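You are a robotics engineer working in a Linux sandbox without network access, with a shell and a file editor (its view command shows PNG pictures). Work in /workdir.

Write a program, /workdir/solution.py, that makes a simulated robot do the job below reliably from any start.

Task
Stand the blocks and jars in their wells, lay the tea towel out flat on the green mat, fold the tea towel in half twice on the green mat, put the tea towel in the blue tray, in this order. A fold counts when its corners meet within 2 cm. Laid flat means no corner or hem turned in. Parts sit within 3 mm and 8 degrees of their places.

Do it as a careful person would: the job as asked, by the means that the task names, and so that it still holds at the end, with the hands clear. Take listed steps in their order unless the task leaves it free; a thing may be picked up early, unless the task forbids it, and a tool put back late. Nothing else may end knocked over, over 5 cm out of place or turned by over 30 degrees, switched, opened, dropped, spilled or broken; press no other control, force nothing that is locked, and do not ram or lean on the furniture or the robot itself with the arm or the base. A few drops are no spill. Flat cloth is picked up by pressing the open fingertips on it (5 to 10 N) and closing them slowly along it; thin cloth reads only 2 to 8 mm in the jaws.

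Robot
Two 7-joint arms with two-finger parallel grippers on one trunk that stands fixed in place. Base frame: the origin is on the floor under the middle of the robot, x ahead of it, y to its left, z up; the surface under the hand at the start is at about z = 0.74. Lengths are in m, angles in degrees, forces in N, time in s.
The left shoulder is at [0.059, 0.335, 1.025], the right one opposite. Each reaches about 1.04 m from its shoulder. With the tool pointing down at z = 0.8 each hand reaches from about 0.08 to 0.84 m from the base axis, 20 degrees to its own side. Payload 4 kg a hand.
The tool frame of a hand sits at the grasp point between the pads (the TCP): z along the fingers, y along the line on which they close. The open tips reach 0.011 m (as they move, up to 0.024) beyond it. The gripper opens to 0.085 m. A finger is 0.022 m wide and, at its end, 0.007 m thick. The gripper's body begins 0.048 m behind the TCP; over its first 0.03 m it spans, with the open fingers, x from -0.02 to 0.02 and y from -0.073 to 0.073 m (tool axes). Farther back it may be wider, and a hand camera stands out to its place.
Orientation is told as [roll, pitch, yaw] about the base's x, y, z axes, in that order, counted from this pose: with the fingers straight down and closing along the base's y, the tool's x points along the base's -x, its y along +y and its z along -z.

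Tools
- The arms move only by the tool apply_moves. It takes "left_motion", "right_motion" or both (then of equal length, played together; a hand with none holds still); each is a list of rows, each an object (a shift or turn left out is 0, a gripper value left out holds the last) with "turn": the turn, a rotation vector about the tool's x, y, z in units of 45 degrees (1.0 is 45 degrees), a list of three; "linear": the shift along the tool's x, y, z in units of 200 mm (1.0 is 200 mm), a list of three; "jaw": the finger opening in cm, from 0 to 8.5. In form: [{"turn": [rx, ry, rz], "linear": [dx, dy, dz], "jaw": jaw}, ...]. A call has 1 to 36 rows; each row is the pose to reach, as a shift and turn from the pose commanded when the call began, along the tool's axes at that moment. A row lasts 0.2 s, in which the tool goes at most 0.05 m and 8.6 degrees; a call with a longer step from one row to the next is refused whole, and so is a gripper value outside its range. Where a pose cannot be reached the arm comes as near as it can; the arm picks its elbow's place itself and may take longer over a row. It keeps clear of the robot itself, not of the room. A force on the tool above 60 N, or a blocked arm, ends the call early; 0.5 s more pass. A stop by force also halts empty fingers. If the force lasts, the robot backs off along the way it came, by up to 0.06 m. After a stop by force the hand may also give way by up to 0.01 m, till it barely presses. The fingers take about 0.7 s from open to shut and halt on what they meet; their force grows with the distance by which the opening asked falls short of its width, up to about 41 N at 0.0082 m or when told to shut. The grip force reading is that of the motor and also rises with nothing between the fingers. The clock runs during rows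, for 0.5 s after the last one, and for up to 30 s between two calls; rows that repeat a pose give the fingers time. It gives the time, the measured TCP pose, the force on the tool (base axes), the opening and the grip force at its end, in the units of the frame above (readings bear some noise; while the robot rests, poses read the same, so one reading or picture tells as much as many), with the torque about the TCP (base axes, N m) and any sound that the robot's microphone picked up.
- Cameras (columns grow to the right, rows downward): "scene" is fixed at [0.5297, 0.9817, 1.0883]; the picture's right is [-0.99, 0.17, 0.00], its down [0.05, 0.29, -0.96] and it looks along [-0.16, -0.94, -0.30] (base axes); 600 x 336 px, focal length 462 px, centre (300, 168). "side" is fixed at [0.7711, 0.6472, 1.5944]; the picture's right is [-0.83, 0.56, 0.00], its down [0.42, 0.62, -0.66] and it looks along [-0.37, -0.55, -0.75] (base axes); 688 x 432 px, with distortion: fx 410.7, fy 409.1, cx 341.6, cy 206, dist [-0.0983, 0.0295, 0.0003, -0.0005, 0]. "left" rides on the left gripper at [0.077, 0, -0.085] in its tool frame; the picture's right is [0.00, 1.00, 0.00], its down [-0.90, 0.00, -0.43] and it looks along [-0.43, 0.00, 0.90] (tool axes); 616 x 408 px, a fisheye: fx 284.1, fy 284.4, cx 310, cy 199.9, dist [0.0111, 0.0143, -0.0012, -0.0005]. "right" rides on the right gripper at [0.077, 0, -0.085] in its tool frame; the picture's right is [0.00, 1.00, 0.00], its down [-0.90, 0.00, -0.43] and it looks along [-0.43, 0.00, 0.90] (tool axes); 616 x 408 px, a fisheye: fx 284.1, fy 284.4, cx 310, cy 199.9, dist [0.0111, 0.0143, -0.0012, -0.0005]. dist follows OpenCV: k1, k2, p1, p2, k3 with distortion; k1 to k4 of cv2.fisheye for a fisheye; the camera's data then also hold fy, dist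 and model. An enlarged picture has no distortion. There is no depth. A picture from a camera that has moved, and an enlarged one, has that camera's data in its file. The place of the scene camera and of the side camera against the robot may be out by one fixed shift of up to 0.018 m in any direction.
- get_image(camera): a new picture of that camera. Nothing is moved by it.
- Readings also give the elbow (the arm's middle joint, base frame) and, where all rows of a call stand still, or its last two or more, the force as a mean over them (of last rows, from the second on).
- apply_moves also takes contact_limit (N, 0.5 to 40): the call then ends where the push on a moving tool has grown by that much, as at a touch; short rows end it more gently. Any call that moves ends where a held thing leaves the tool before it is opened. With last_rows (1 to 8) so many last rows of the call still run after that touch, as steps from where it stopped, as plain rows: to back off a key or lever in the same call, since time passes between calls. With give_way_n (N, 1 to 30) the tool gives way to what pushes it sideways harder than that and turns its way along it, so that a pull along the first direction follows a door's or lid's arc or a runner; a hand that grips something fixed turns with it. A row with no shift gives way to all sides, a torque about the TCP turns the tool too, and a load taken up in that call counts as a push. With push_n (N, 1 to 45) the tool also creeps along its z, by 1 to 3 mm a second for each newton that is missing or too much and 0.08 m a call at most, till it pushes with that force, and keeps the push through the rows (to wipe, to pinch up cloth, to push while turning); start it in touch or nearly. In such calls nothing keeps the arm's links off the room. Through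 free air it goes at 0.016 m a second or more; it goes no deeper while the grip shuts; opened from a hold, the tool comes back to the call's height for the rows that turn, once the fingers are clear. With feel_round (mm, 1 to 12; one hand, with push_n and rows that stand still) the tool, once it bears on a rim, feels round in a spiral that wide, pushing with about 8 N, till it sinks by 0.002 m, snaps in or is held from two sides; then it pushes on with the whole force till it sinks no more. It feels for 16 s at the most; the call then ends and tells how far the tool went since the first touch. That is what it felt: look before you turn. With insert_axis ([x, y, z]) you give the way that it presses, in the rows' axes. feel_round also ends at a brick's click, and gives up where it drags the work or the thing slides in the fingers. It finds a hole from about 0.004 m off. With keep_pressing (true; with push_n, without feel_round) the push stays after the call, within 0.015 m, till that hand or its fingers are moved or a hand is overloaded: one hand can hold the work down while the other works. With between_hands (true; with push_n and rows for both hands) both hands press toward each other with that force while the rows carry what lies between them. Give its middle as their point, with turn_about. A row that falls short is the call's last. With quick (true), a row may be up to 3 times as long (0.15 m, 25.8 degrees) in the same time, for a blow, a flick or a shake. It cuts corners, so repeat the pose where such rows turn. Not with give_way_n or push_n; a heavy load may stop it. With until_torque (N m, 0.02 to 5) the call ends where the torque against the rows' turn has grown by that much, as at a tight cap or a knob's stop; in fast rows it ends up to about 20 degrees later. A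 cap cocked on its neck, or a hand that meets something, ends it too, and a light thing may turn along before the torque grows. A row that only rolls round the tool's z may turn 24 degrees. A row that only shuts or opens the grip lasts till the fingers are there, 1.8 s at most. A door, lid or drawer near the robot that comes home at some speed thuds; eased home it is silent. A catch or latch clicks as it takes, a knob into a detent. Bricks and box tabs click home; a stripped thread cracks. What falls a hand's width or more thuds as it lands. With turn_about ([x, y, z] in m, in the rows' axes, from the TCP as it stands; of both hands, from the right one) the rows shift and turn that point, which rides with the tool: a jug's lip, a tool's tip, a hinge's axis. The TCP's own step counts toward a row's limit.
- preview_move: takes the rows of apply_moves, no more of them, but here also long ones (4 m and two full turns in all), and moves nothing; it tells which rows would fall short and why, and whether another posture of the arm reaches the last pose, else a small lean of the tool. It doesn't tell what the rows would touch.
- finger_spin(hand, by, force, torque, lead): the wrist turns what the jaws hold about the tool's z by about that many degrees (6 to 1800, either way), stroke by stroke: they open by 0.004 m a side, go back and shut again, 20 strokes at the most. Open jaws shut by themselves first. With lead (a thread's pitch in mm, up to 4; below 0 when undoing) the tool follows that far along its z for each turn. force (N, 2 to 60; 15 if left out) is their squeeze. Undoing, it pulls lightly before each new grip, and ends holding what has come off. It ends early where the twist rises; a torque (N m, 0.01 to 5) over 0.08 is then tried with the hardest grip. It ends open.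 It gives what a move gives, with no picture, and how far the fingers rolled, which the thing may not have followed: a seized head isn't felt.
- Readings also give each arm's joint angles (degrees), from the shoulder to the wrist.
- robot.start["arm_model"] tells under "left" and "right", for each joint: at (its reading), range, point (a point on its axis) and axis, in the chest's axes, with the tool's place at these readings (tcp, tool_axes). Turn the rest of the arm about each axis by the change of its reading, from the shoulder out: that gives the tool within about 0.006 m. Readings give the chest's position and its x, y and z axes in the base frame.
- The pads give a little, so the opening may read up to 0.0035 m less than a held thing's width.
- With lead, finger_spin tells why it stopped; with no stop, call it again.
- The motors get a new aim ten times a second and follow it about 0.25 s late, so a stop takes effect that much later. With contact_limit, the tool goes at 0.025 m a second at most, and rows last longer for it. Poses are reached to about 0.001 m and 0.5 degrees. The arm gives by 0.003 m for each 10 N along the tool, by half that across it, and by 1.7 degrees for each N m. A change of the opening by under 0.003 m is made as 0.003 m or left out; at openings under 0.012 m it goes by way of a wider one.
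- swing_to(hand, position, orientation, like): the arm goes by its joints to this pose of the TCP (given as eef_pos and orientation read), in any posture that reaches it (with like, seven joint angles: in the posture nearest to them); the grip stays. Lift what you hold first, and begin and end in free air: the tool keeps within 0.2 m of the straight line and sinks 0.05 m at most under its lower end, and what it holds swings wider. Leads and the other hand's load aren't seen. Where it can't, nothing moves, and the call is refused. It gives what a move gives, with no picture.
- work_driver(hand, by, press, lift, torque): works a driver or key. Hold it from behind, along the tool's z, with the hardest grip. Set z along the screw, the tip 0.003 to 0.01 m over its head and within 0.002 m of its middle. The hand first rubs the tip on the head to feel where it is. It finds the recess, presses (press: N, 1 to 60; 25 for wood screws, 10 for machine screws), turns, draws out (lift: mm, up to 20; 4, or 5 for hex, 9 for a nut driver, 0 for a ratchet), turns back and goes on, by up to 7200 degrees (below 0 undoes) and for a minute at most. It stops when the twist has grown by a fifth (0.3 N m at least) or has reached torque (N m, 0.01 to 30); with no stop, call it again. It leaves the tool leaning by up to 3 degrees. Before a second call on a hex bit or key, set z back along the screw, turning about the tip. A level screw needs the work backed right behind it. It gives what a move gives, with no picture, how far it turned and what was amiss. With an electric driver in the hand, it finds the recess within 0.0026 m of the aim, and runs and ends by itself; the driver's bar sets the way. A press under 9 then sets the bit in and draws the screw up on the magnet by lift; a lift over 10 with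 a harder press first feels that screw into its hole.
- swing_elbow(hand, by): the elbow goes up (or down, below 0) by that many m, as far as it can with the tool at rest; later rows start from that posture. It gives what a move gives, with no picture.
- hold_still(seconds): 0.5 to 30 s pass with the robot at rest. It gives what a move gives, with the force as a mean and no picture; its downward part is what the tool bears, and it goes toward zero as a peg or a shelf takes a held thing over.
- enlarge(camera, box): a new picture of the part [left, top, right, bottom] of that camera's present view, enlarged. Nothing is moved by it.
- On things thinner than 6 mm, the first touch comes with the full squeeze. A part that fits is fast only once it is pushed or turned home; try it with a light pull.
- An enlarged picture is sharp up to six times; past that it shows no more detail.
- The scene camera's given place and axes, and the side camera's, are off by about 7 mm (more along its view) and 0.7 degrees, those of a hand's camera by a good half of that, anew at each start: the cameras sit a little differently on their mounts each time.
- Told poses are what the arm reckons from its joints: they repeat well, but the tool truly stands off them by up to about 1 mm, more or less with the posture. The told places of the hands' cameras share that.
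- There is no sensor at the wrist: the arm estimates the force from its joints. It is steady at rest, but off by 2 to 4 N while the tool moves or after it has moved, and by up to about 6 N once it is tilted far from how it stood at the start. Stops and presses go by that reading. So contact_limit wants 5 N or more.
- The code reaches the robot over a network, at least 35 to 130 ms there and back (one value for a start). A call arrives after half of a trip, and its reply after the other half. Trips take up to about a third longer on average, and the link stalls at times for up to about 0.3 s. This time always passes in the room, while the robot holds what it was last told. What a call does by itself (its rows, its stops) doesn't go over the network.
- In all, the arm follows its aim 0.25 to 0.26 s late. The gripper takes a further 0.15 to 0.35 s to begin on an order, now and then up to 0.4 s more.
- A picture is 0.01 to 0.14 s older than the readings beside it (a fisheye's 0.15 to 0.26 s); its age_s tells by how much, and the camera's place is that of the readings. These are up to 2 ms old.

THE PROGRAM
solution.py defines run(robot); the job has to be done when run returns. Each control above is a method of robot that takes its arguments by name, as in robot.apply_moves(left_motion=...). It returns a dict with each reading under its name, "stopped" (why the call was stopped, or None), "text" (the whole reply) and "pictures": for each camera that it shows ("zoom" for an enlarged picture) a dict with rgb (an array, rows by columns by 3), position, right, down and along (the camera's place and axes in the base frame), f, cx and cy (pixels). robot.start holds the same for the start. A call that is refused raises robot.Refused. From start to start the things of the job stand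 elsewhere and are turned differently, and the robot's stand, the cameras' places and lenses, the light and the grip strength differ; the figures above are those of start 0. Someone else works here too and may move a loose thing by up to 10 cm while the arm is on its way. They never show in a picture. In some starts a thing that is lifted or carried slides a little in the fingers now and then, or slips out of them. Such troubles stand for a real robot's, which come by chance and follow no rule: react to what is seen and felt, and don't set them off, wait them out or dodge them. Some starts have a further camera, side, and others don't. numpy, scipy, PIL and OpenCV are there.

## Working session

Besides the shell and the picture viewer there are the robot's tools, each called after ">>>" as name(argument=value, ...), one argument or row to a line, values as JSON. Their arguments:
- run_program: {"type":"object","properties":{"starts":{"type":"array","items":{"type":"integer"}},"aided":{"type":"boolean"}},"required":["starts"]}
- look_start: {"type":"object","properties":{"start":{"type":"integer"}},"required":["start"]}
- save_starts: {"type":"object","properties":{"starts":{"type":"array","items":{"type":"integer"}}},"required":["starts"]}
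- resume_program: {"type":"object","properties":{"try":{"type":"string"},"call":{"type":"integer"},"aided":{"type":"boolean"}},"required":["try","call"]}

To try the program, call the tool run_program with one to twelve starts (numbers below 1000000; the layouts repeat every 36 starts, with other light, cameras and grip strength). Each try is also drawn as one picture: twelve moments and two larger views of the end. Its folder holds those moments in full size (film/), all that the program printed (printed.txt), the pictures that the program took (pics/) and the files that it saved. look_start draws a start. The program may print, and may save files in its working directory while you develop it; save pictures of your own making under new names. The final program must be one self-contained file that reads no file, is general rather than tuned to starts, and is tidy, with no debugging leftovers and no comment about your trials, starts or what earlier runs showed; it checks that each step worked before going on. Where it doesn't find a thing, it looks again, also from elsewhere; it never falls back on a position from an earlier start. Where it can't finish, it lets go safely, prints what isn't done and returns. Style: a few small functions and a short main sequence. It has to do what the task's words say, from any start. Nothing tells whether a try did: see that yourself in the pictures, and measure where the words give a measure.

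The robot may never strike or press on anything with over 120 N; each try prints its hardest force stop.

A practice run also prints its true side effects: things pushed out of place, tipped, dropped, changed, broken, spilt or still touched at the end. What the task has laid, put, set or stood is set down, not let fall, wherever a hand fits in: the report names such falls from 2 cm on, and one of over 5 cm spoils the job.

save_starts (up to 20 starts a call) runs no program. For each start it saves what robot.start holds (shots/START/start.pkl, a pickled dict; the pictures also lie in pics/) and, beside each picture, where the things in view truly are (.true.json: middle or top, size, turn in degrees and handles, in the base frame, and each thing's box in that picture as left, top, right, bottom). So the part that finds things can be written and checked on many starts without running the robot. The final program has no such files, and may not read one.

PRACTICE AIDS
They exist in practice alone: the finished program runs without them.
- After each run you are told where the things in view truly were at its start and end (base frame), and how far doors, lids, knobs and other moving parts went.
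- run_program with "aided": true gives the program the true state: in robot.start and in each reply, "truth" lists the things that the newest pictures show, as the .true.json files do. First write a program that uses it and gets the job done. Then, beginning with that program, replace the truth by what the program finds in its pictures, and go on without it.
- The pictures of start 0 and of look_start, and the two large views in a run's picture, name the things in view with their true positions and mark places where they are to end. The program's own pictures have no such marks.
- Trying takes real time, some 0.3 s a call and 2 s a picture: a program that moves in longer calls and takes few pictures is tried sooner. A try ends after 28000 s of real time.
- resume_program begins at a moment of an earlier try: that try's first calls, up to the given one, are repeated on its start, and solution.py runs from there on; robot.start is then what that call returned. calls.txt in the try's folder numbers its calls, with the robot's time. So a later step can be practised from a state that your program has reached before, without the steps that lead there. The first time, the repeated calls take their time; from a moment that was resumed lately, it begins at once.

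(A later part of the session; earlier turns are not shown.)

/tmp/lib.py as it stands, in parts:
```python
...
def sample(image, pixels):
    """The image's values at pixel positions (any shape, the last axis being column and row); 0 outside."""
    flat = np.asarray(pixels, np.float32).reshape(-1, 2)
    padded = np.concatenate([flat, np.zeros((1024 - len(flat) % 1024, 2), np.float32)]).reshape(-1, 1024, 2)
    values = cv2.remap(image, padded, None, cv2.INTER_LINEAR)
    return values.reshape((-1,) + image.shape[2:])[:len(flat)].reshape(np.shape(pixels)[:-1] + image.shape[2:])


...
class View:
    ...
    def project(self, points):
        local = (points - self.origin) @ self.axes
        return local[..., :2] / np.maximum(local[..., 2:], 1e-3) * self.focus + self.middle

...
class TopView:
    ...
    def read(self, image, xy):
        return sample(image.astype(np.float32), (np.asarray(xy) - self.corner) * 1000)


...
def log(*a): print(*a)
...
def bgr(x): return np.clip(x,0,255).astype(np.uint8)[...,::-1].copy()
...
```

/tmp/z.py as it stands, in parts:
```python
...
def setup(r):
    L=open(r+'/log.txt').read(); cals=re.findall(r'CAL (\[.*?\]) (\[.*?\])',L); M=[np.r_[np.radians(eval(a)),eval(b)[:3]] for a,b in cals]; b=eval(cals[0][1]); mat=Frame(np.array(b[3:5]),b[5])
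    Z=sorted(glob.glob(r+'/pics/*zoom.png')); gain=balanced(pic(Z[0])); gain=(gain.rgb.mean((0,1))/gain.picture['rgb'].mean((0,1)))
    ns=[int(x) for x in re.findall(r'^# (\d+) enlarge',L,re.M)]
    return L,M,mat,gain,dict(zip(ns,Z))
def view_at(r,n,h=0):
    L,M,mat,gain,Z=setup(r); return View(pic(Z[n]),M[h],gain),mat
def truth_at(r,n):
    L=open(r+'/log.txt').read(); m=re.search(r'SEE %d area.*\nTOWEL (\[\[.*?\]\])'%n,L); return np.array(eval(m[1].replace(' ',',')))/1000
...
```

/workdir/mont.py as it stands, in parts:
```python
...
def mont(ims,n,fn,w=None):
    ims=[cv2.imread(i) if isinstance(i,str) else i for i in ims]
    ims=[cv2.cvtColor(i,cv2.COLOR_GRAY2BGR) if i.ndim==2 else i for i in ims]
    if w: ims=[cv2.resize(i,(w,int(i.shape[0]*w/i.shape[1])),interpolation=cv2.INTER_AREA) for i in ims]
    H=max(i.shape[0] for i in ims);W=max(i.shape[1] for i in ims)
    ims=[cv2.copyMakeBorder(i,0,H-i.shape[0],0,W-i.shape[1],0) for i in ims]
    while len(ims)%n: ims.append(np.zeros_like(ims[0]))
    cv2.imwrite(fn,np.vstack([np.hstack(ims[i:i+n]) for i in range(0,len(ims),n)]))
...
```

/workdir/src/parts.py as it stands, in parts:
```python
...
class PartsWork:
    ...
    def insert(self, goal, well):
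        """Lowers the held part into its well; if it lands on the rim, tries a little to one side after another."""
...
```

```bash
cd /workdir; cat > /tmp/m1.py <<'E'
from z import *
ims=[]
for s,n in ((284,353),(285,359),(253,450),(262,453),(283,625),(261,368)):
    r=f'runs/044_start{s}'; v,mat=view_at(r,n,0 if s in(284,285,253) else 1); C=truth_at(r,n)
    L=open(r+'/log.txt').read()
    c=C.mean(0)[:2]+[-0.05,-0.07]
    g=np.dstack(np.meshgrid(np.linspace(.16,-.16,640),np.linspace(.16,-.16,640)))[...,::-1]+c
    im=bgr(sample(v.rgb,v.project(np.insert(g,2,0.747,axis=2))))
    for k,q in enumerate(C):
        p=(int(320-(q[1]-c[1])*2000),int(320-(q[0]-c[0])*2000)); cv2.circle(im,p,3,(255,0,0),-1); cv2.putText(im,str(k),p,0,.6,(255,0,0),2)
    cv2.putText(im,f'{s}:{n}',(5,20),0,.6,(0,255,255),2); ims.append(im)
mont(ims,3,'v/m.png')
E
python3 /tmp/m1.py
```

```text
(no output)
```

View /workdir/v/m.png

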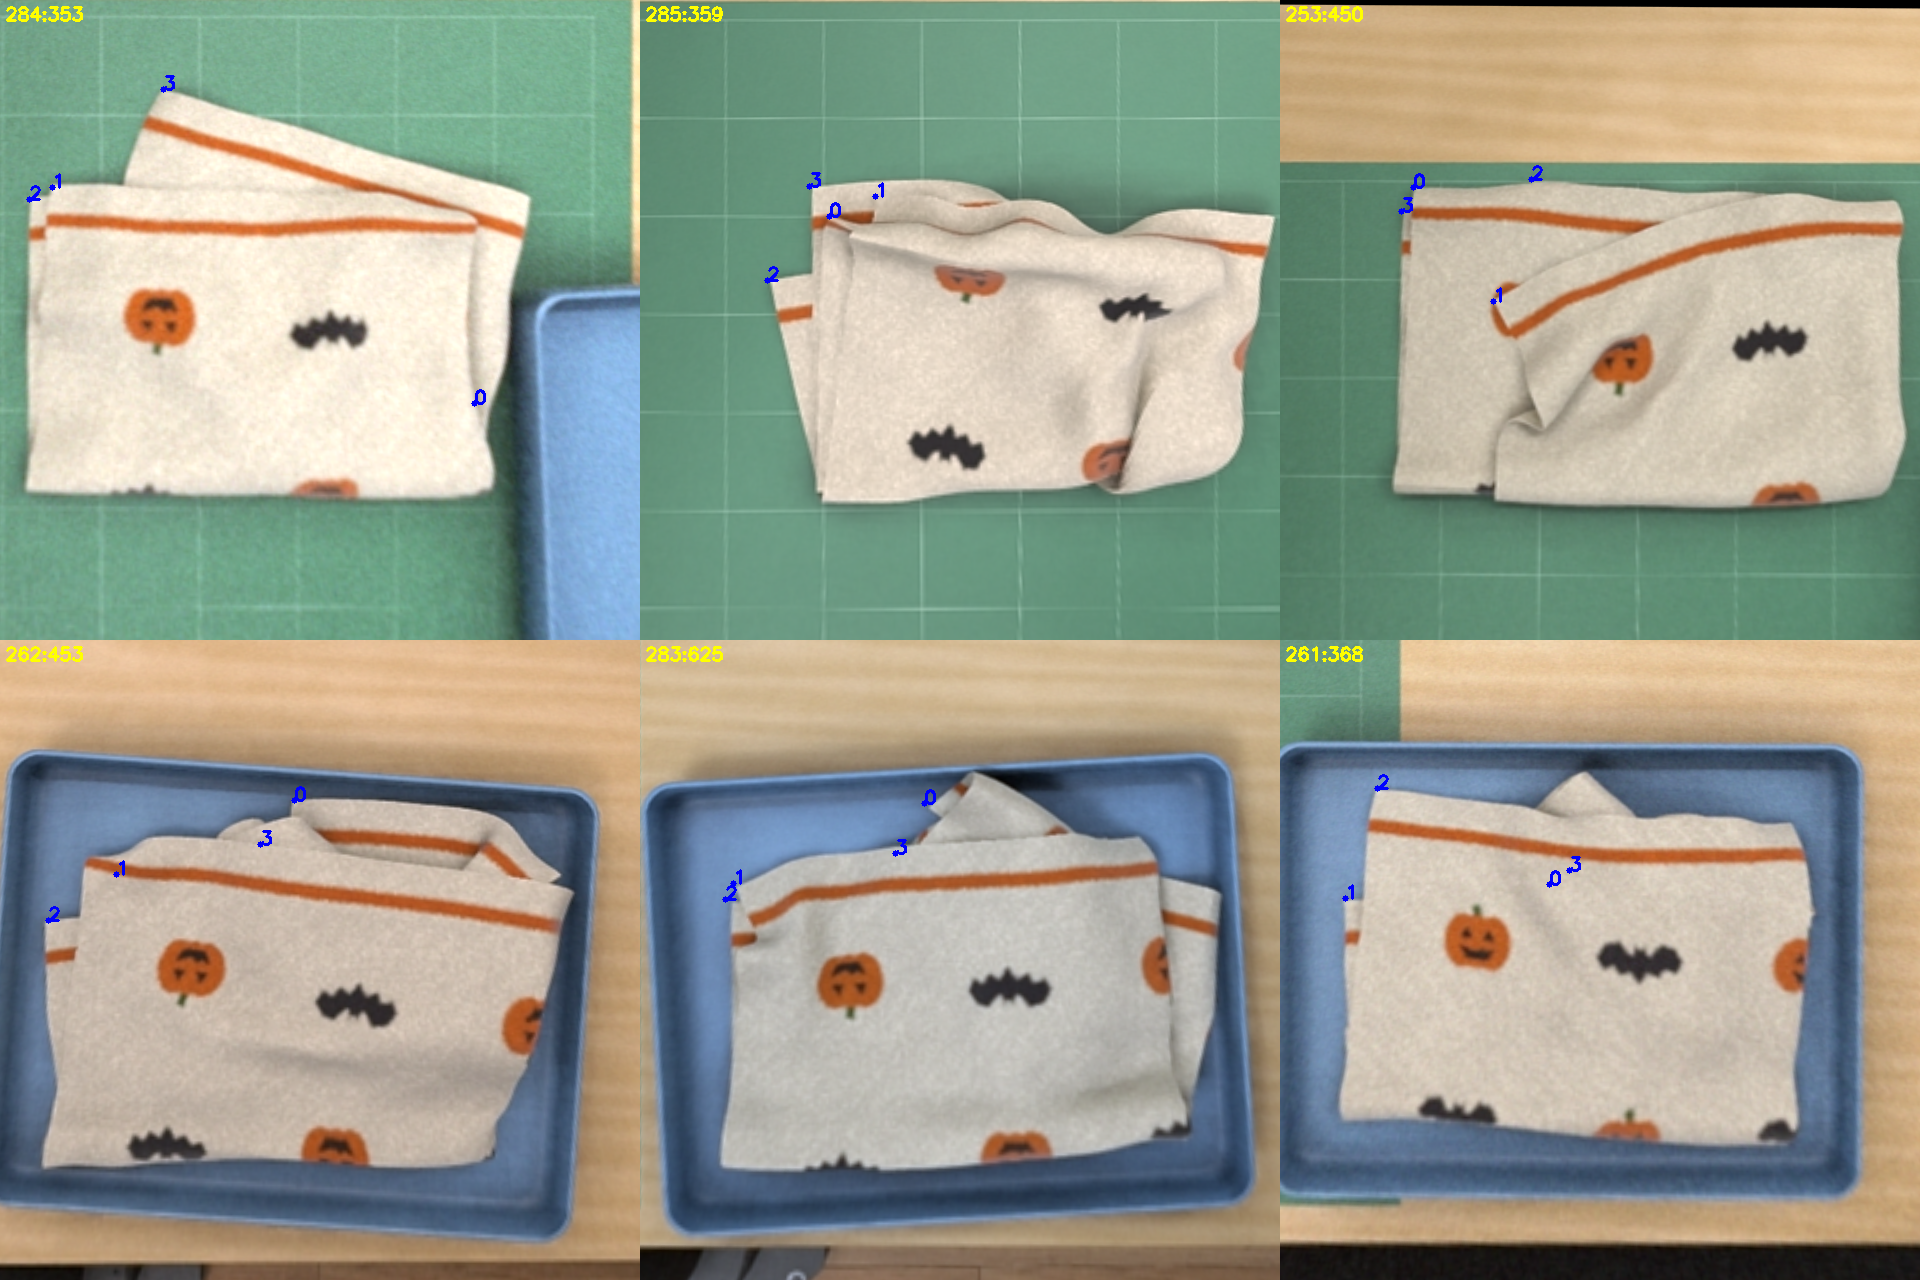

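```bash
cd /workdir; for n in 029 030 031 032 033 034 035 036 037 038 039 040 041 042 043; do echo "--- $n"; grep -v "^#" runs/${n}_*/log.txt | grep -v "^SEE\|^TRAY\|File\|\^\^\|~~" | cut -c1-200 | head -14; done
```

```text
--- 029
{'m': 'mid', 'push': 7, 'steps': 16, 'w': 0.055}
TOWEL [[561 30 741] [553 31 741] [236 36 741] [244 29 741]] 0.51 0.755 | 01 8 23 10 12 317 30 317
widths 0.0044 0.0068
TOWEL [[430 -89 744] [436 -83 742] [434 -94 741] [415 -102 743]] 0.27 0.764 | 01 8 23 20 12 11 30 19
shape [14.7756, 14.2767] [2.0, 9.0, 16.0, 16.0] 1.104
--- 030
{'m': 'zig', 'd': 0.024, 'wt': 0.08, 'inn': 0.0}
TOWEL [[561 30 741] [553 31 741] [236 36 741] [244 29 741]] 0.51 0.755 | 01 8 23 10 12 317 30 317
widths 0.002 0.0029
TOWEL pinched [[554 39 745] [544 50 741] [238 36 741] [251 28 741]] 0.46 0.768
TOWEL hang [[625 38 1064] [615 50 1060] [603 44 773] [612 35 799]] 0.08 1.083
TOWEL leg1 [[332 37 854] [321 49 850] [529 37 741] [492 19 744]] 0.37 0.874
TOWEL mid [[500 37 842] [490 48 838] [529 37 741] [492 19 744]] 0.23 0.862
TOWEL down [[544 36 747] [533 48 743] [530 38 741] [492 18 744]] 0.25 0.773
hem [0.5526, 0.1448]
TOWEL [[545 27 748] [535 43 745] [527 35 741] [492 18 744]] 0.27 0.771 | 01 19 23 39 12 12 30 53
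shape [19.2728, 16.7237] [10.0, 12.0, 12.0, 3.0] 1.126
--- 031
TOWEL [[561 30 741] [553 31 741] [236 36 741] [244 29 741]] 0.51 0.755 | 01 8 23 10 12 317 30 317
15 0.055 16 1 0.016 widths 0.0451 0.0473 dx [-4.0, -4.0, 8.0, 8.0] dy [0.0, 1.0, -2.0, -1.0] x [561.0, 553.0, 236.0, 244.0]
olution.py", line 1811, in test
    self.work_fingers(pinches, np.linspace(0,1,steps+1), push); self.rise(0.06)
    self.arms.go({hand: reachable(hand, self.arms.pose(hand).moved(height * UP)) for hand in hands}, step=0.03)
    raise Trouble(f"the arm did not arrive ({stopped})")
<run_path>.Trouble: the arm did not arrive (stopped in row 3 (left hand): the held thing left the tool; the commanded pose is now the measured one)

--- 032
TOWEL [[561 30 741] [553 31 741] [236 36 741] [244 29 741]] 0.51 0.755 | 01 8 23 10 12 317 30 317
10 0.055 16 1 0.016 widths 0.004 0.004 dx [-23.0, -20.0, 22.0, 28.0] dy [-3.0, -1.0, -3.0, -3.0] x [561.0, 553.0, 236.0, 244.0]
7 0.055 16 1 0.016 widths 0.0033 0.0117 dx [-17.0, -16.0, 19.0, 20.0] dy [5.0, 2.0, -2.0, 0.0] x [556.0, 553.0, 239.0, 253.0]
4 0.055 16 1 0.016 widths 0.0029 0.0108 dx [-17.0, -16.0, 17.0, 18.0] dy [1.0, 1.0, -1.0, -1.0] x [555.0, 553.0, 239.0, 254.0]
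10 0.036 11 1 0.016 widths 0.0029 0.0048 dx [-11.0, -12.0, 14.0, 11.0] dy [-2.0, -2.0, -3.0, -2.0] x [553.0, 552.0, 238.0, 254.0]
7 0.036 11 2 0.016 widths 0.0035 0.0024 dx [-8.0, -2.0, 13.0, 13.0] dy [0.0, 3.0, -2.0, -2.0] x [549.0, 548.0, 236.0, 249.0]
8 0.045 14 1 0.006 widths 0.0029 0.0029 dx [-9.0, -13.0, 13.0, 11.0] dy [1.0, -1.0, -3.0, -2.0] x [546.0, 551.0, 238.0, 251.0]
8 0.045 3 1 0.006 widths 0.0029 0.0024 dx [-12.0, -12.0, 14.0, 11.0] dy [0.0, 0.0, -6.0, -4.0] x [553.0, 554.0, 245.0, 256.0]
TOWEL [[554 31 743] [555 31 741] [245 32 741] [254 28 741]] 0.49 0.755 | 01 2 23 9 12 310 30 300
--- 033
{'push': 4, 'steps': 16, 'w': 0.055, 'i': 0.016, 'ic': 0.016, 'b': 0.003}
TOWEL [[561 30 741] [553 31 741] [236 36 741] [244 29 741]] 0.51 0.755 | 01 8 23 10 12 317 30 317
widths 0.0048 0.0064
TOWEL pinched [[541 34 742] [534 34 741] [258 33 741] [270 27 741]] 0.44 0.764
TOWEL hang [[399 44 771] [396 46 764] [375 35 766] [382 27 784]] 0.07 0.929
TOWEL down [[432 -85 743] [436 -80 742] [434 -91 741] [407 -101 743]] 0.25 0.768
TOWEL [[432 -84 743] [436 -79 742] [434 -90 741] [407 -101 744]] 0.26 0.763 | 01 6 23 29 12 11 30 30
shape [14.0, 19.0] [8.0, 12.0, 17.0, 14.0] 1.1062
--- 034
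{'push': 5, 'steps': 20, 'w': 0.07, 'i': 0.013, 'ic': 0.008, 'b': 0.003}
TOWEL [[561 30 741] [553 31 741] [236 36 741] [244 29 741]] 0.51 0.755 | 01 8 23 10 12 317 30 317
widths 0.0108 0.0035
TOWEL pinched [[530 28 742] [528 30 741] [259 37 741] [277 28 741]] 0.43 0.772
TOWEL hang [[400 29 785] [398 32 784] [391 41 750] [403 22 791]] 0.07 0.94
TOWEL down [[421 -99 743] [419 -98 742] [446 -86 741] [402 -108 745]] 0.26 0.779
TOWEL [[421 -99 744] [418 -98 743] [446 -86 741] [402 -108 745]] 0.28 0.768 | 01 3 23 49 12 30 30 21
shape [32.6991, 12.302] [1.0, 25.0, 27.0, 12.0] 1.1504
--- 035
{'push': 5, 'steps': 13, 'w': 0.042, 'i': 0.011, 'ic': 0.006, 'b': 0.003}
TOWEL [[561 30 741] [553 31 741] [236 36 741] [244 29 741]] 0.51 0.755 | 01 8 23 10 12 317 30 317
STOP
widths 0.0033 0.0033
TOWEL pinched [[544 28 741] [547 33 741] [244 40 741] [261 32 741]] 0.47 0.762
TOWEL hang [[390 5 777] [547 33 741] [244 40 741] [417 16 779]] 0.39 0.925
TOWEL down [[418 -149 741] [545 14 741] [237 46 741] [413 -142 743]] 0.43 0.781
TOWEL [[418 -149 741] [545 14 741] [236 48 741] [414 -143 744]] 0.43 0.781 | 01 206 23 261 12 310 30 7
shape [153.3726, 88.3239] [74.0, 85.0, 22.0, 68.0] 1.7244
--- 036
{'push': 5, 'steps': 24, 'w': 0.084, 'i': 0.02, 'ic': 0.012, 'b': 0.003}
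TOWEL [[561 30 741] [553 31 741] [236 36 741] [244 29 741]] 0.51 0.755 | 01 8 23 10 12 317 30 317
widths 0.0077 0.004
TOWEL pinched [[530 33 742] [529 35 741] [256 43 741] [277 31 741]] 0.42 0.775
TOWEL hang [[400 33 785] [398 35 783] [380 53 753] [392 33 786]] 0.06 0.942
TOWEL down [[421 -94 742] [420 -93 741] [447 -75 741] [407 -98 743]] 0.24 0.781
TOWEL [[425 -90 743] [422 -90 741] [448 -72 741] [409 -96 744]] 0.27 0.766 | 01 3 23 45 12 31 30 17
shape [31.5884, 9.0389] [8.0, 2.0, 23.0, 26.0] 1.1342
--- 037
TOWEL [[561 30 741] [553 31 741] [236 36 741] [244 29 741]] 0.51 0.755 | 01 8 23 10 12 317 30 317
(1, 0.006, 0.048, 1, 0, 7) w 0.0029 0.0029 before [[1 -1 1] [-7 0 1]] pinched [[13 -12 1] [5 -12 0]] lifted [[10 -9 37] [6 -35 1]]
TOWEL [[564 36 742] [554 29 741] [246 30 741] [258 24 741]] 0.5 0.755 | 01 12 23 13 12 308 30 306
(-1, -0.003, 0.048, 1, 4, 7) w 0.0024 0.0024 before [[12 -7 1] [0 -1 1]] pinched [[0 -11 1] [-9 -6 1]] lifted [[1 -4 35] [-17 -24 1]]
TOWEL [[561 30 742] [560 32 741] [247 0 741] [263 16 743]] 0.5 0.764 | 01 2 23 22 12 314 30 298
(1, -0.003, 0.06, 1, 3, 7) w 0.004 0.0035 before [[0 -2 2] [-1 0 1]] pinched [[15 2 13] [10 2 2]] lifted [[13 2 59] [8 2 48]]
TOWEL [[568 69 742] [559 78 741] [262 -4 741] [276 -3 743]] 0.49 0.76 | 01 12 23 14 12 308 30 300
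(-1, 0.006, 0.06, 0, 0, 7) w 0.0103 0.0103 before [[15 0 3] [1 -1 1]] pinched [[3 -16 2] [-10 -18 1]] lifted [[2 2 33] [-1 -47 1]]
TOWEL [[570 55 741] [567 70 742] [263 -9 741] [265 40 743]] 0.49 0.773 | 01 15 23 49 12 314 30 305
(1, 0.006, 0.07, 0, 0, 6) w 0.004 0.004 before [[0 -2 1] [-3 13 2]] pinched [[17 -10 1] [13 -13 0]] lifted [[16 -8 38] [7 -2 21]]
TOWEL [[575 53 741] [556 73 741] [269 -9 741] [279 39 743]] 0.48 0.77 | 01 27 23 49 12 298 30 296
(-1, -0.003, 0.07, 0.5, 3, 6) w 0.0033 0.0033 before [[12 47 3] [2 -1 1]] pinched [[28 6 13] [-8 0 1]] lifted [[25 6 61] [-9 -1 49]]
TOWEL [[567 38 741] [550 70 741] [264 28 741] [303 28 759]] 0.47 0.769 | 01 36 23 42 12 289 30 264
--- 038
TOWEL [[561 30 741] [553 31 741] [236 36 741] [244 29 741]] 0.51 0.755 | 01 8 23 10 12 317 30 317
(1, -0.003, 0.048, 1, 4, 7) w 0.0044 0.0044 before [[1 -1 1] [-7 0 1]] pinched [[8 1 10] [1 2 1]] lifted [[6 1 56] [-1 2 47]]
TOWEL [[564 53 745] [557 59 741] [252 28 741] [264 21 741]] 0.49 0.765 | 01 10 23 13 12 306 30 301
(-1, 0.006, 0.048, 1, 0, 7) w 0.004 0.004 before [[14 -8 1] [2 -1 1]] pinched [[3 -17 2] [-10 -16 1]] lifted [[3 -8 36] [-10 -7 33]]
TOWEL [[550 30 742] [552 45 741] [246 33 741] [259 24 742]] 0.49 0.759 | 01 15 23 15 12 306 30 291
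(1, 0.006, 0.06, 0, 0, 7) w 0.0044 0.004 before [[0 -1 2] [2 14 1]] pinched [[15 0 5] [7 0 8]] lifted [[14 0 52] [6 0 54]]
TOWEL [[564 31 741] [558 43 747] [248 30 741] [256 20 741]] 0.49 0.759 | 01 14 23 12 12 310 30 308
(-1, -0.003, 0.06, 1, 3, 7) w 0.0121 0.0117 before [[2 -2 1] [-6 8 1]] pinched [[-13 -3 3] [-11 2 12]] lifted [[-14 -2 50] [-20 -22 15]]
TOWEL [[559 21 741] [558 37 743] [249 9 748] [254 38 743]] 0.5 0.759 | 01 16 23 29 12 310 30 305
(1, -0.003, 0.07, 0.5, 3, 6) w 0.0044 0.0044 before [[2 0 1] [1 16 3]] pinched [[14 1 4] [5 1 15]] lifted [[13 1 51] [4 1 62]]
TOWEL [[561 57 741] [554 55 752] [258 6 747] [266 33 743]] 0.48 0.769 | 01 13 23 28 12 300 30 295
(-1, 0.006, 0.07, 0, 0, 6) w 0.0035 0.0035 before [[12 27 3] [4 0 7]] pinched [[-2 0 4] [-8 -15 1]] lifted [[-2 0 51] [-7 -10 36]]
TOWEL [[560 27 741] [555 40 746] [251 14 743] [251 28 744]] 0.48 0.77 | 01 14 23 14 12 305 30 309
--- 039
{'m': 'zig', 'way': 1, 'up': 0.018, 'back': 0.02, 'wipe': 0}
TOWEL [[561 30 741] [553 31 741] [236 36 741] [244 29 741]] 0.51 0.755 | 01 8 23 10 12 317 30 317
TOWEL lift [[518 31 788] [525 35 777] [245 33 741] [255 26 741]] 0.45 0.81 hands [516, 246, 812] [518, 46, 812] 0.0044 0.004
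TOWEL hang [[594 30 1028] [604 34 1018] [606 29 741] [600 24 759]] 0.06 1.051 hands [593, 245, 1051] [592, 44, 1052] 0.0044 0.004
TOWEL mid [[465 29 819] [473 32 808] [600 29 741] [569 16 744]] 0.32 0.84 hands [463, 245, 842] [464, 44, 843] 0.0044 0.004
TOWEL [[465 29 819] [473 32 808] [600 29 741] [569 16 744]] 0.32 0.84 | 01 13 23 33 12 143 30 128
TOWEL [[465 29 820] [473 32 808] [600 29 741] [569 16 744]] 0.32 0.84 | 01 14 23 33 12 143 30 129
corners [0.5926, 0.2285] [0.5985, 0.0305]
TOWEL down [[579 14 763] [586 18 749] [604 28 741] [573 15 744]] 0.24 0.783 hands [573, 230, 787] [578, 29, 786] 0.0044 0.004
TOWEL off [[609 12 741] [602 12 742] [605 29 741] [573 14 742]] 0.27 0.769 hands [583, 231, 847] [587, 29, 846] 0.0605 0.0596
TOWEL [[609 12 741] [602 12 742] [605 29 741] [573 14 742]] 0.27 0.769 | 01 7 23 35 12 17 30 36
shape [13.4148, 13.136] [2.0, 7.0, 16.0, 4.0] 1.0969
TOWEL tlift [[601 15 741] [594 17 741] [596 34 741] [567 19 741]] 0.21 0.814 hands [489, 229, 814] [486, 33, 814] 0.0053 0.0048
TOWEL thang [[496 21 777] [496 23 780] [495 41 774] [496 27 785]] 0.07 0.934 hands [488, 229, 934] [486, 32, 934] 0.0053 0.0048
--- 040
{'m': 'zig', 'way': -1, 'up': 0.003, 'back': 0.04, 'wipe': 0.05}
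TOWEL [[561 30 741] [553 31 741] [236 36 741] [244 29 741]] 0.51 0.755 | 01 8 23 10 12 317 30 317
    self.arms.travel(hand, reachable(hand, poses[hand].moved(0.06 * UP)))
    self.swing(hand, reachable(hand, replace(pose, pos=at(pose.pos, max(pose.pos[2], FREE_Z)))))
    return self.go({hand: pose})
    raise Trouble(f"the arm did not arrive ({stopped})")
<run_path>.Trouble: the arm did not arrive (fell short)

--- 041
{'m': 'dbl', 'way': -1, 'crease': 'y'}
TOWEL [[561 30 741] [553 31 741] [236 36 741] [244 29 741]] 0.51 0.755 | 01 8 23 10 12 317 30 317
TOWEL lift [[524 20 741] [522 22 741] [295 12 741] [304 8 743]] 0.37 0.813 hands [403, 219, 813] [400, 70, 812] 0.002 0.0033
TOWEL hang [[425 45 809] [419 46 802] [405 28 809] [403 30 827]] 0.18 0.932 hands [403, 219, 933] [400, 69, 932] 0.002 0.0033
TOWEL down [[429 -102 742] [427 -100 741] [359 -111 749] [331 -122 747]] 0.29 0.772 hands [292, 95, 772] [293, -54, 770] 0.002 0.0033
TOWEL [[431 -101 742] [433 -99 741] [358 -112 741] [331 -122 744]] 0.3 0.771 | 01 3 23 28 12 76 30 102
shape [48.0, 24.0] [18.0, 28.0, 5.0, 29.0] 1.2602
TOWEL tlift [[435 -93 743] [434 -94 741] [335 -115 741] [307 -123 742]] 0.26 0.824 hands [287, 98, 813] [283, -99, 814] 0.0035 0.0029
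TOWEL thang [[300 -72 749] [292 -79 745] [295 -112 833] [283 -120 851]] 0.1 0.943 hands [287, 98, 933] [283, -98, 934] 0.0035 0.0029
TOWEL tdown [[454 -365 766] [362 -312 748] [350 -400 746] [328 -408 747]] 0.28 0.786 hands [283, -186, 775] [277, -382, 774] 0.0035 0.0029
TOWEL [[454 -365 765] [362 -312 747] [351 -400 746] [328 -408 748]] 0.3 0.779 | 01 107 23 24 12 88 30 134
shape [60.0249, 36.0753] [33.0, 23.0, 31.0, 8.0] 1.3444
--- 042
{'steps': 12, 'tries': 1, 'ex': 0.03, 'bias': 0.005, 'drag': 0.05}
TOWEL [[561 30 741] [553 31 741] [236 36 741] [244 29 741]] 0.51 0.755 | 01 8 23 10 12 317 30 317
behind left 63 0 0.0044
behind right 63 0 0.0024
NOW lift [[519 30 788] [539 45 776] [244 34 741] [259 25 741]] 0.808 hands [518, 246, 811] [520, 45, 811]
NOW hang [[578 29 1028] [600 45 1018] [573 39 741] [584 21 762]] 1.049 hands [578, 244, 1052] [578, 44, 1052]
NOW mid [[454 30 819] [476 45 812] [549 31 741] [457 28 741]] 0.839 hands [453, 246, 842] [454, 44, 842]
TOWEL [[454 30 819] [476 45 812] [549 31 741] [457 28 741]] 0.28 0.839 | 01 27 23 92 12 102 30 78
corner [0.5485, 0.0315]
TOWEL [[561 34 741] [554 37 743] [557 28 741] [458 28 741]] 0.26 0.766 | 01 7 23 99 12 9 30 103
shape [10.5773, 19.7046] [10.0, 5.0, 18.0, 13.0] 1.0882
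behind left 63 0 0.0121
behind right 63 0 0.0035
NOW lift [[569 30 741] [559 36 743] [562 28 741] [463 28 741]] 0.813 hands [440, 241, 814] [440, 31, 814]
--- 043
{'steps': 12, 'tries': 1, 'ex': 0.03, 'bias': 0.005, 'drag': 0.05}
TOWEL [[561 30 741] [553 31 741] [236 36 741] [244 29 741]] 0.51 0.755 | 01 8 23 10 12 317 30 317
behind left 63 0 0.0035
behind right 63 0 0.0024
NOW lift [[519 31 787] [554 48 741] [241 34 741] [248 28 741]] 0.813 hands [519, 246, 812] [520, 45, 811]
NOW hang [[700 34 1048] [710 151 880] [642 142 741] [738 47 774]] 1.073 hands [694, 243, 1070] [693, 43, 1072]
NOW mid [[453 31 819] [449 152 744] [633 179 741] [553 28 744]] 0.844 hands [453, 245, 842] [453, 45, 842]
TOWEL [[453 31 819] [449 152 744] [633 179 741] [553 28 744]] 0.38 0.844 | 01 142 23 170 12 185 30 125
corner [0.5535, 0.0293]
TOWEL [[566 35 741] [454 153 744] [633 179 741] [553 28 743]] 0.34 0.779 | 01 162 23 170 12 180 30 14
shape [72.8363, 65.3165] [27.0, 7.0, 74.0, 52.0] 1.3877
Traceback (most recent call last):
```

```bash
cd /workdir; for n in 029 031 032; do echo "--- $n"; grep -A32 "def fold_again" runs/${n}_*/solution.py | cut -c1-170; done; ls runs/037_start143 runs/038_start143
```

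```text
--- 029
    def fold_again(self, towel):
        """The same across the first fold. The half that ends below takes the longer way round, so it is given more."""
        middle, line = towel.frame()
        near = left_of(line)
        pinches, width = {}, VAR['w2']
        for hand, yaw in (("left", -90), ("right", -270)):
            spot = towel.edge(middle, SIDE[hand] * line) - 0.018 * SIDE[hand] * line
            spot = (towel.edge(spot, near) + towel.edge(spot, -near)) / 2 - VAR['bias'] * near
            pinches[hand] = Pinch(spot, near, yaw, near * width / 2 * VAR['sweep'], width)
        self.pinch(pinches)
        log('widths', self.arms.width('left'), self.arms.width('right'))
        self.rise(0.17)
        end = self.mat.place(-0.11, np.clip(-self.mat.middle[1], -0.05, 0.05))
        self.drape(end, -self.mat.ahead, self.mat.left, 0.145, 0.23)
        self.release()
        return self.check_fold((TOWEL_LONG / 2, TOWEL_SHORT / 2))

    def take_corners(self):
        """Takes all four layers at both open corners, the fingers coming from the mat on either side of each."""
        for _ in range(3):
            towel = self.survey()
            line, pinches = towel.frame()[1], {}
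            for hand, yaw in (("left", -135), ("right", -225)):
                inward = unit(left_of(line) - SIDE[hand] * line)
                corner = towel.rim[np.argmin(towel.rim @ inward)]
                pinches[hand] = Pinch(corner + VAR['d'] * inward, left_of(inward), yaw, -SIDE[hand] * VAR['inn'] * line, VAR['wt'])
            self.pinch(pinches, 9)
            log('widths', self.arms.width('left'), self.arms.width('right'))
            if min(self.arms.width(hand) for hand in HANDS) > FOUR_LAYERS:
                return
            self.work_fingers(pinches, np.linspace(0, 1, 6), 3)
            self.rise(0.06)
        raise Trouble("the folded towel could not be picked up whole")
--- 031
    def fold_again(self, towel):
        """The same across the first fold. The half that ends below takes the longer way round, so it is given more."""
        middle, line = towel.frame()
        near = left_of(line)
        pinches, width = {}, VAR['w2']
        for hand, yaw in (("left", -90), ("right", -270)):
            spot = towel.edge(middle, SIDE[hand] * line) - 0.018 * SIDE[hand] * line
            spot = (towel.edge(spot, near) + towel.edge(spot, -near)) / 2 - VAR['bias'] * near
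            pinches[hand] = Pinch(spot, near, yaw, near * width / 2 * VAR['sweep'], width)
        self.pinch(pinches)
        log('widths', self.arms.width('left'), self.arms.width('right'))
        self.rise(0.17)
        end = self.mat.place(-0.11, np.clip(-self.mat.middle[1], -0.05, 0.05))
        self.drape(end, -self.mat.ahead, self.mat.left, 0.145, 0.23)
        self.release()
        return self.check_fold((TOWEL_LONG / 2, TOWEL_SHORT / 2))

    def take_corners(self):
        """Takes all four layers at both open corners, the fingers coming from the mat on either side of each."""
        for _ in range(3):
            towel = self.survey()
            line, pinches = towel.frame()[1], {}
            for hand, yaw in (("left", -135), ("right", -225)):
                inward = unit(left_of(line) - SIDE[hand] * line)
                corner = towel.rim[np.argmin(towel.rim @ inward)]
                pinches[hand] = Pinch(corner + VAR['d'] * inward, left_of(inward), yaw, -SIDE[hand] * VAR['inn'] * line, VAR['wt'])
            self.pinch(pinches, 9)
            log('widths', self.arms.width('left'), self.arms.width('right'))
            if min(self.arms.width(hand) for hand in HANDS) > FOUR_LAYERS:
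                return
            self.work_fingers(pinches, np.linspace(0, 1, 6), 3)
            self.rise(0.06)
        raise Trouble("the folded towel could not be picked up whole")
--- 032
    def fold_again(self, towel):
        """The same across the first fold. The half that ends below takes the longer way round, so it is given more."""
        middle, line = towel.frame()
        near = left_of(line)
        pinches, width = {}, VAR['w2']
        for hand, yaw in (("left", -90), ("right", -270)):
            spot = towel.edge(middle, SIDE[hand] * line) - 0.018 * SIDE[hand] * line
            spot = (towel.edge(spot, near) + towel.edge(spot, -near)) / 2 - VAR['bias'] * near
            pinches[hand] = Pinch(spot, near, yaw, near * width / 2 * VAR['sweep'], width)
        self.pinch(pinches)
        log('widths', self.arms.width('left'), self.arms.width('right'))
        self.rise(0.17)
        end = self.mat.place(-0.11, np.clip(-self.mat.middle[1], -0.05, 0.05))
        self.drape(end, -self.mat.ahead, self.mat.left, 0.145, 0.23)
        self.release()
        return self.check_fold((TOWEL_LONG / 2, TOWEL_SHORT / 2))

    def take_corners(self):
        """Takes all four layers at both open corners, the fingers coming from the mat on either side of each."""
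        for _ in range(3):
            towel = self.survey()
            line, pinches = towel.frame()[1], {}
            for hand, yaw in (("left", -135), ("right", -225)):
                inward = unit(left_of(line) - SIDE[hand] * line)
                corner = towel.rim[np.argmin(towel.rim @ inward)]
                pinches[hand] = Pinch(corner + VAR['d'] * inward, left_of(inward), yaw, -SIDE[hand] * VAR['inn'] * line, VAR['wt'])
            self.pinch(pinches, 9)
            log('widths', self.arms.width('left'), self.arms.width('right'))
            if min(self.arms.width(hand) for hand in HANDS) > FOUR_LAYERS:
                return
            self.work_fingers(pinches, np.linspace(0, 1, 6), 3)
            self.rise(0.06)
        raise Trouble("the folded towel could not be picked up whole")
runs/037_start143:
calls.txt
film
film.png
g0.jpg
g1.jpg
g2.jpg
g3.jpg
g4.jpg
g5.jpg
log.txt
pics
printed.txt
solution.py
t007.jpg
t025.jpg
t044.jpg
t063.jpg
t081.jpg
t099.jpg
t118.jpg

runs/038_start143:
calls.txt
film
film.png
g0.jpg
g1.jpg
g2.jpg
g3.jpg
g4.jpg
g5.jpg
log.txt
pics
printed.txt
solution.py
t007.jpg
t026.jpg
t044.jpg
t062.jpg
t081.jpg
t100.jpg
t118.jpg
```

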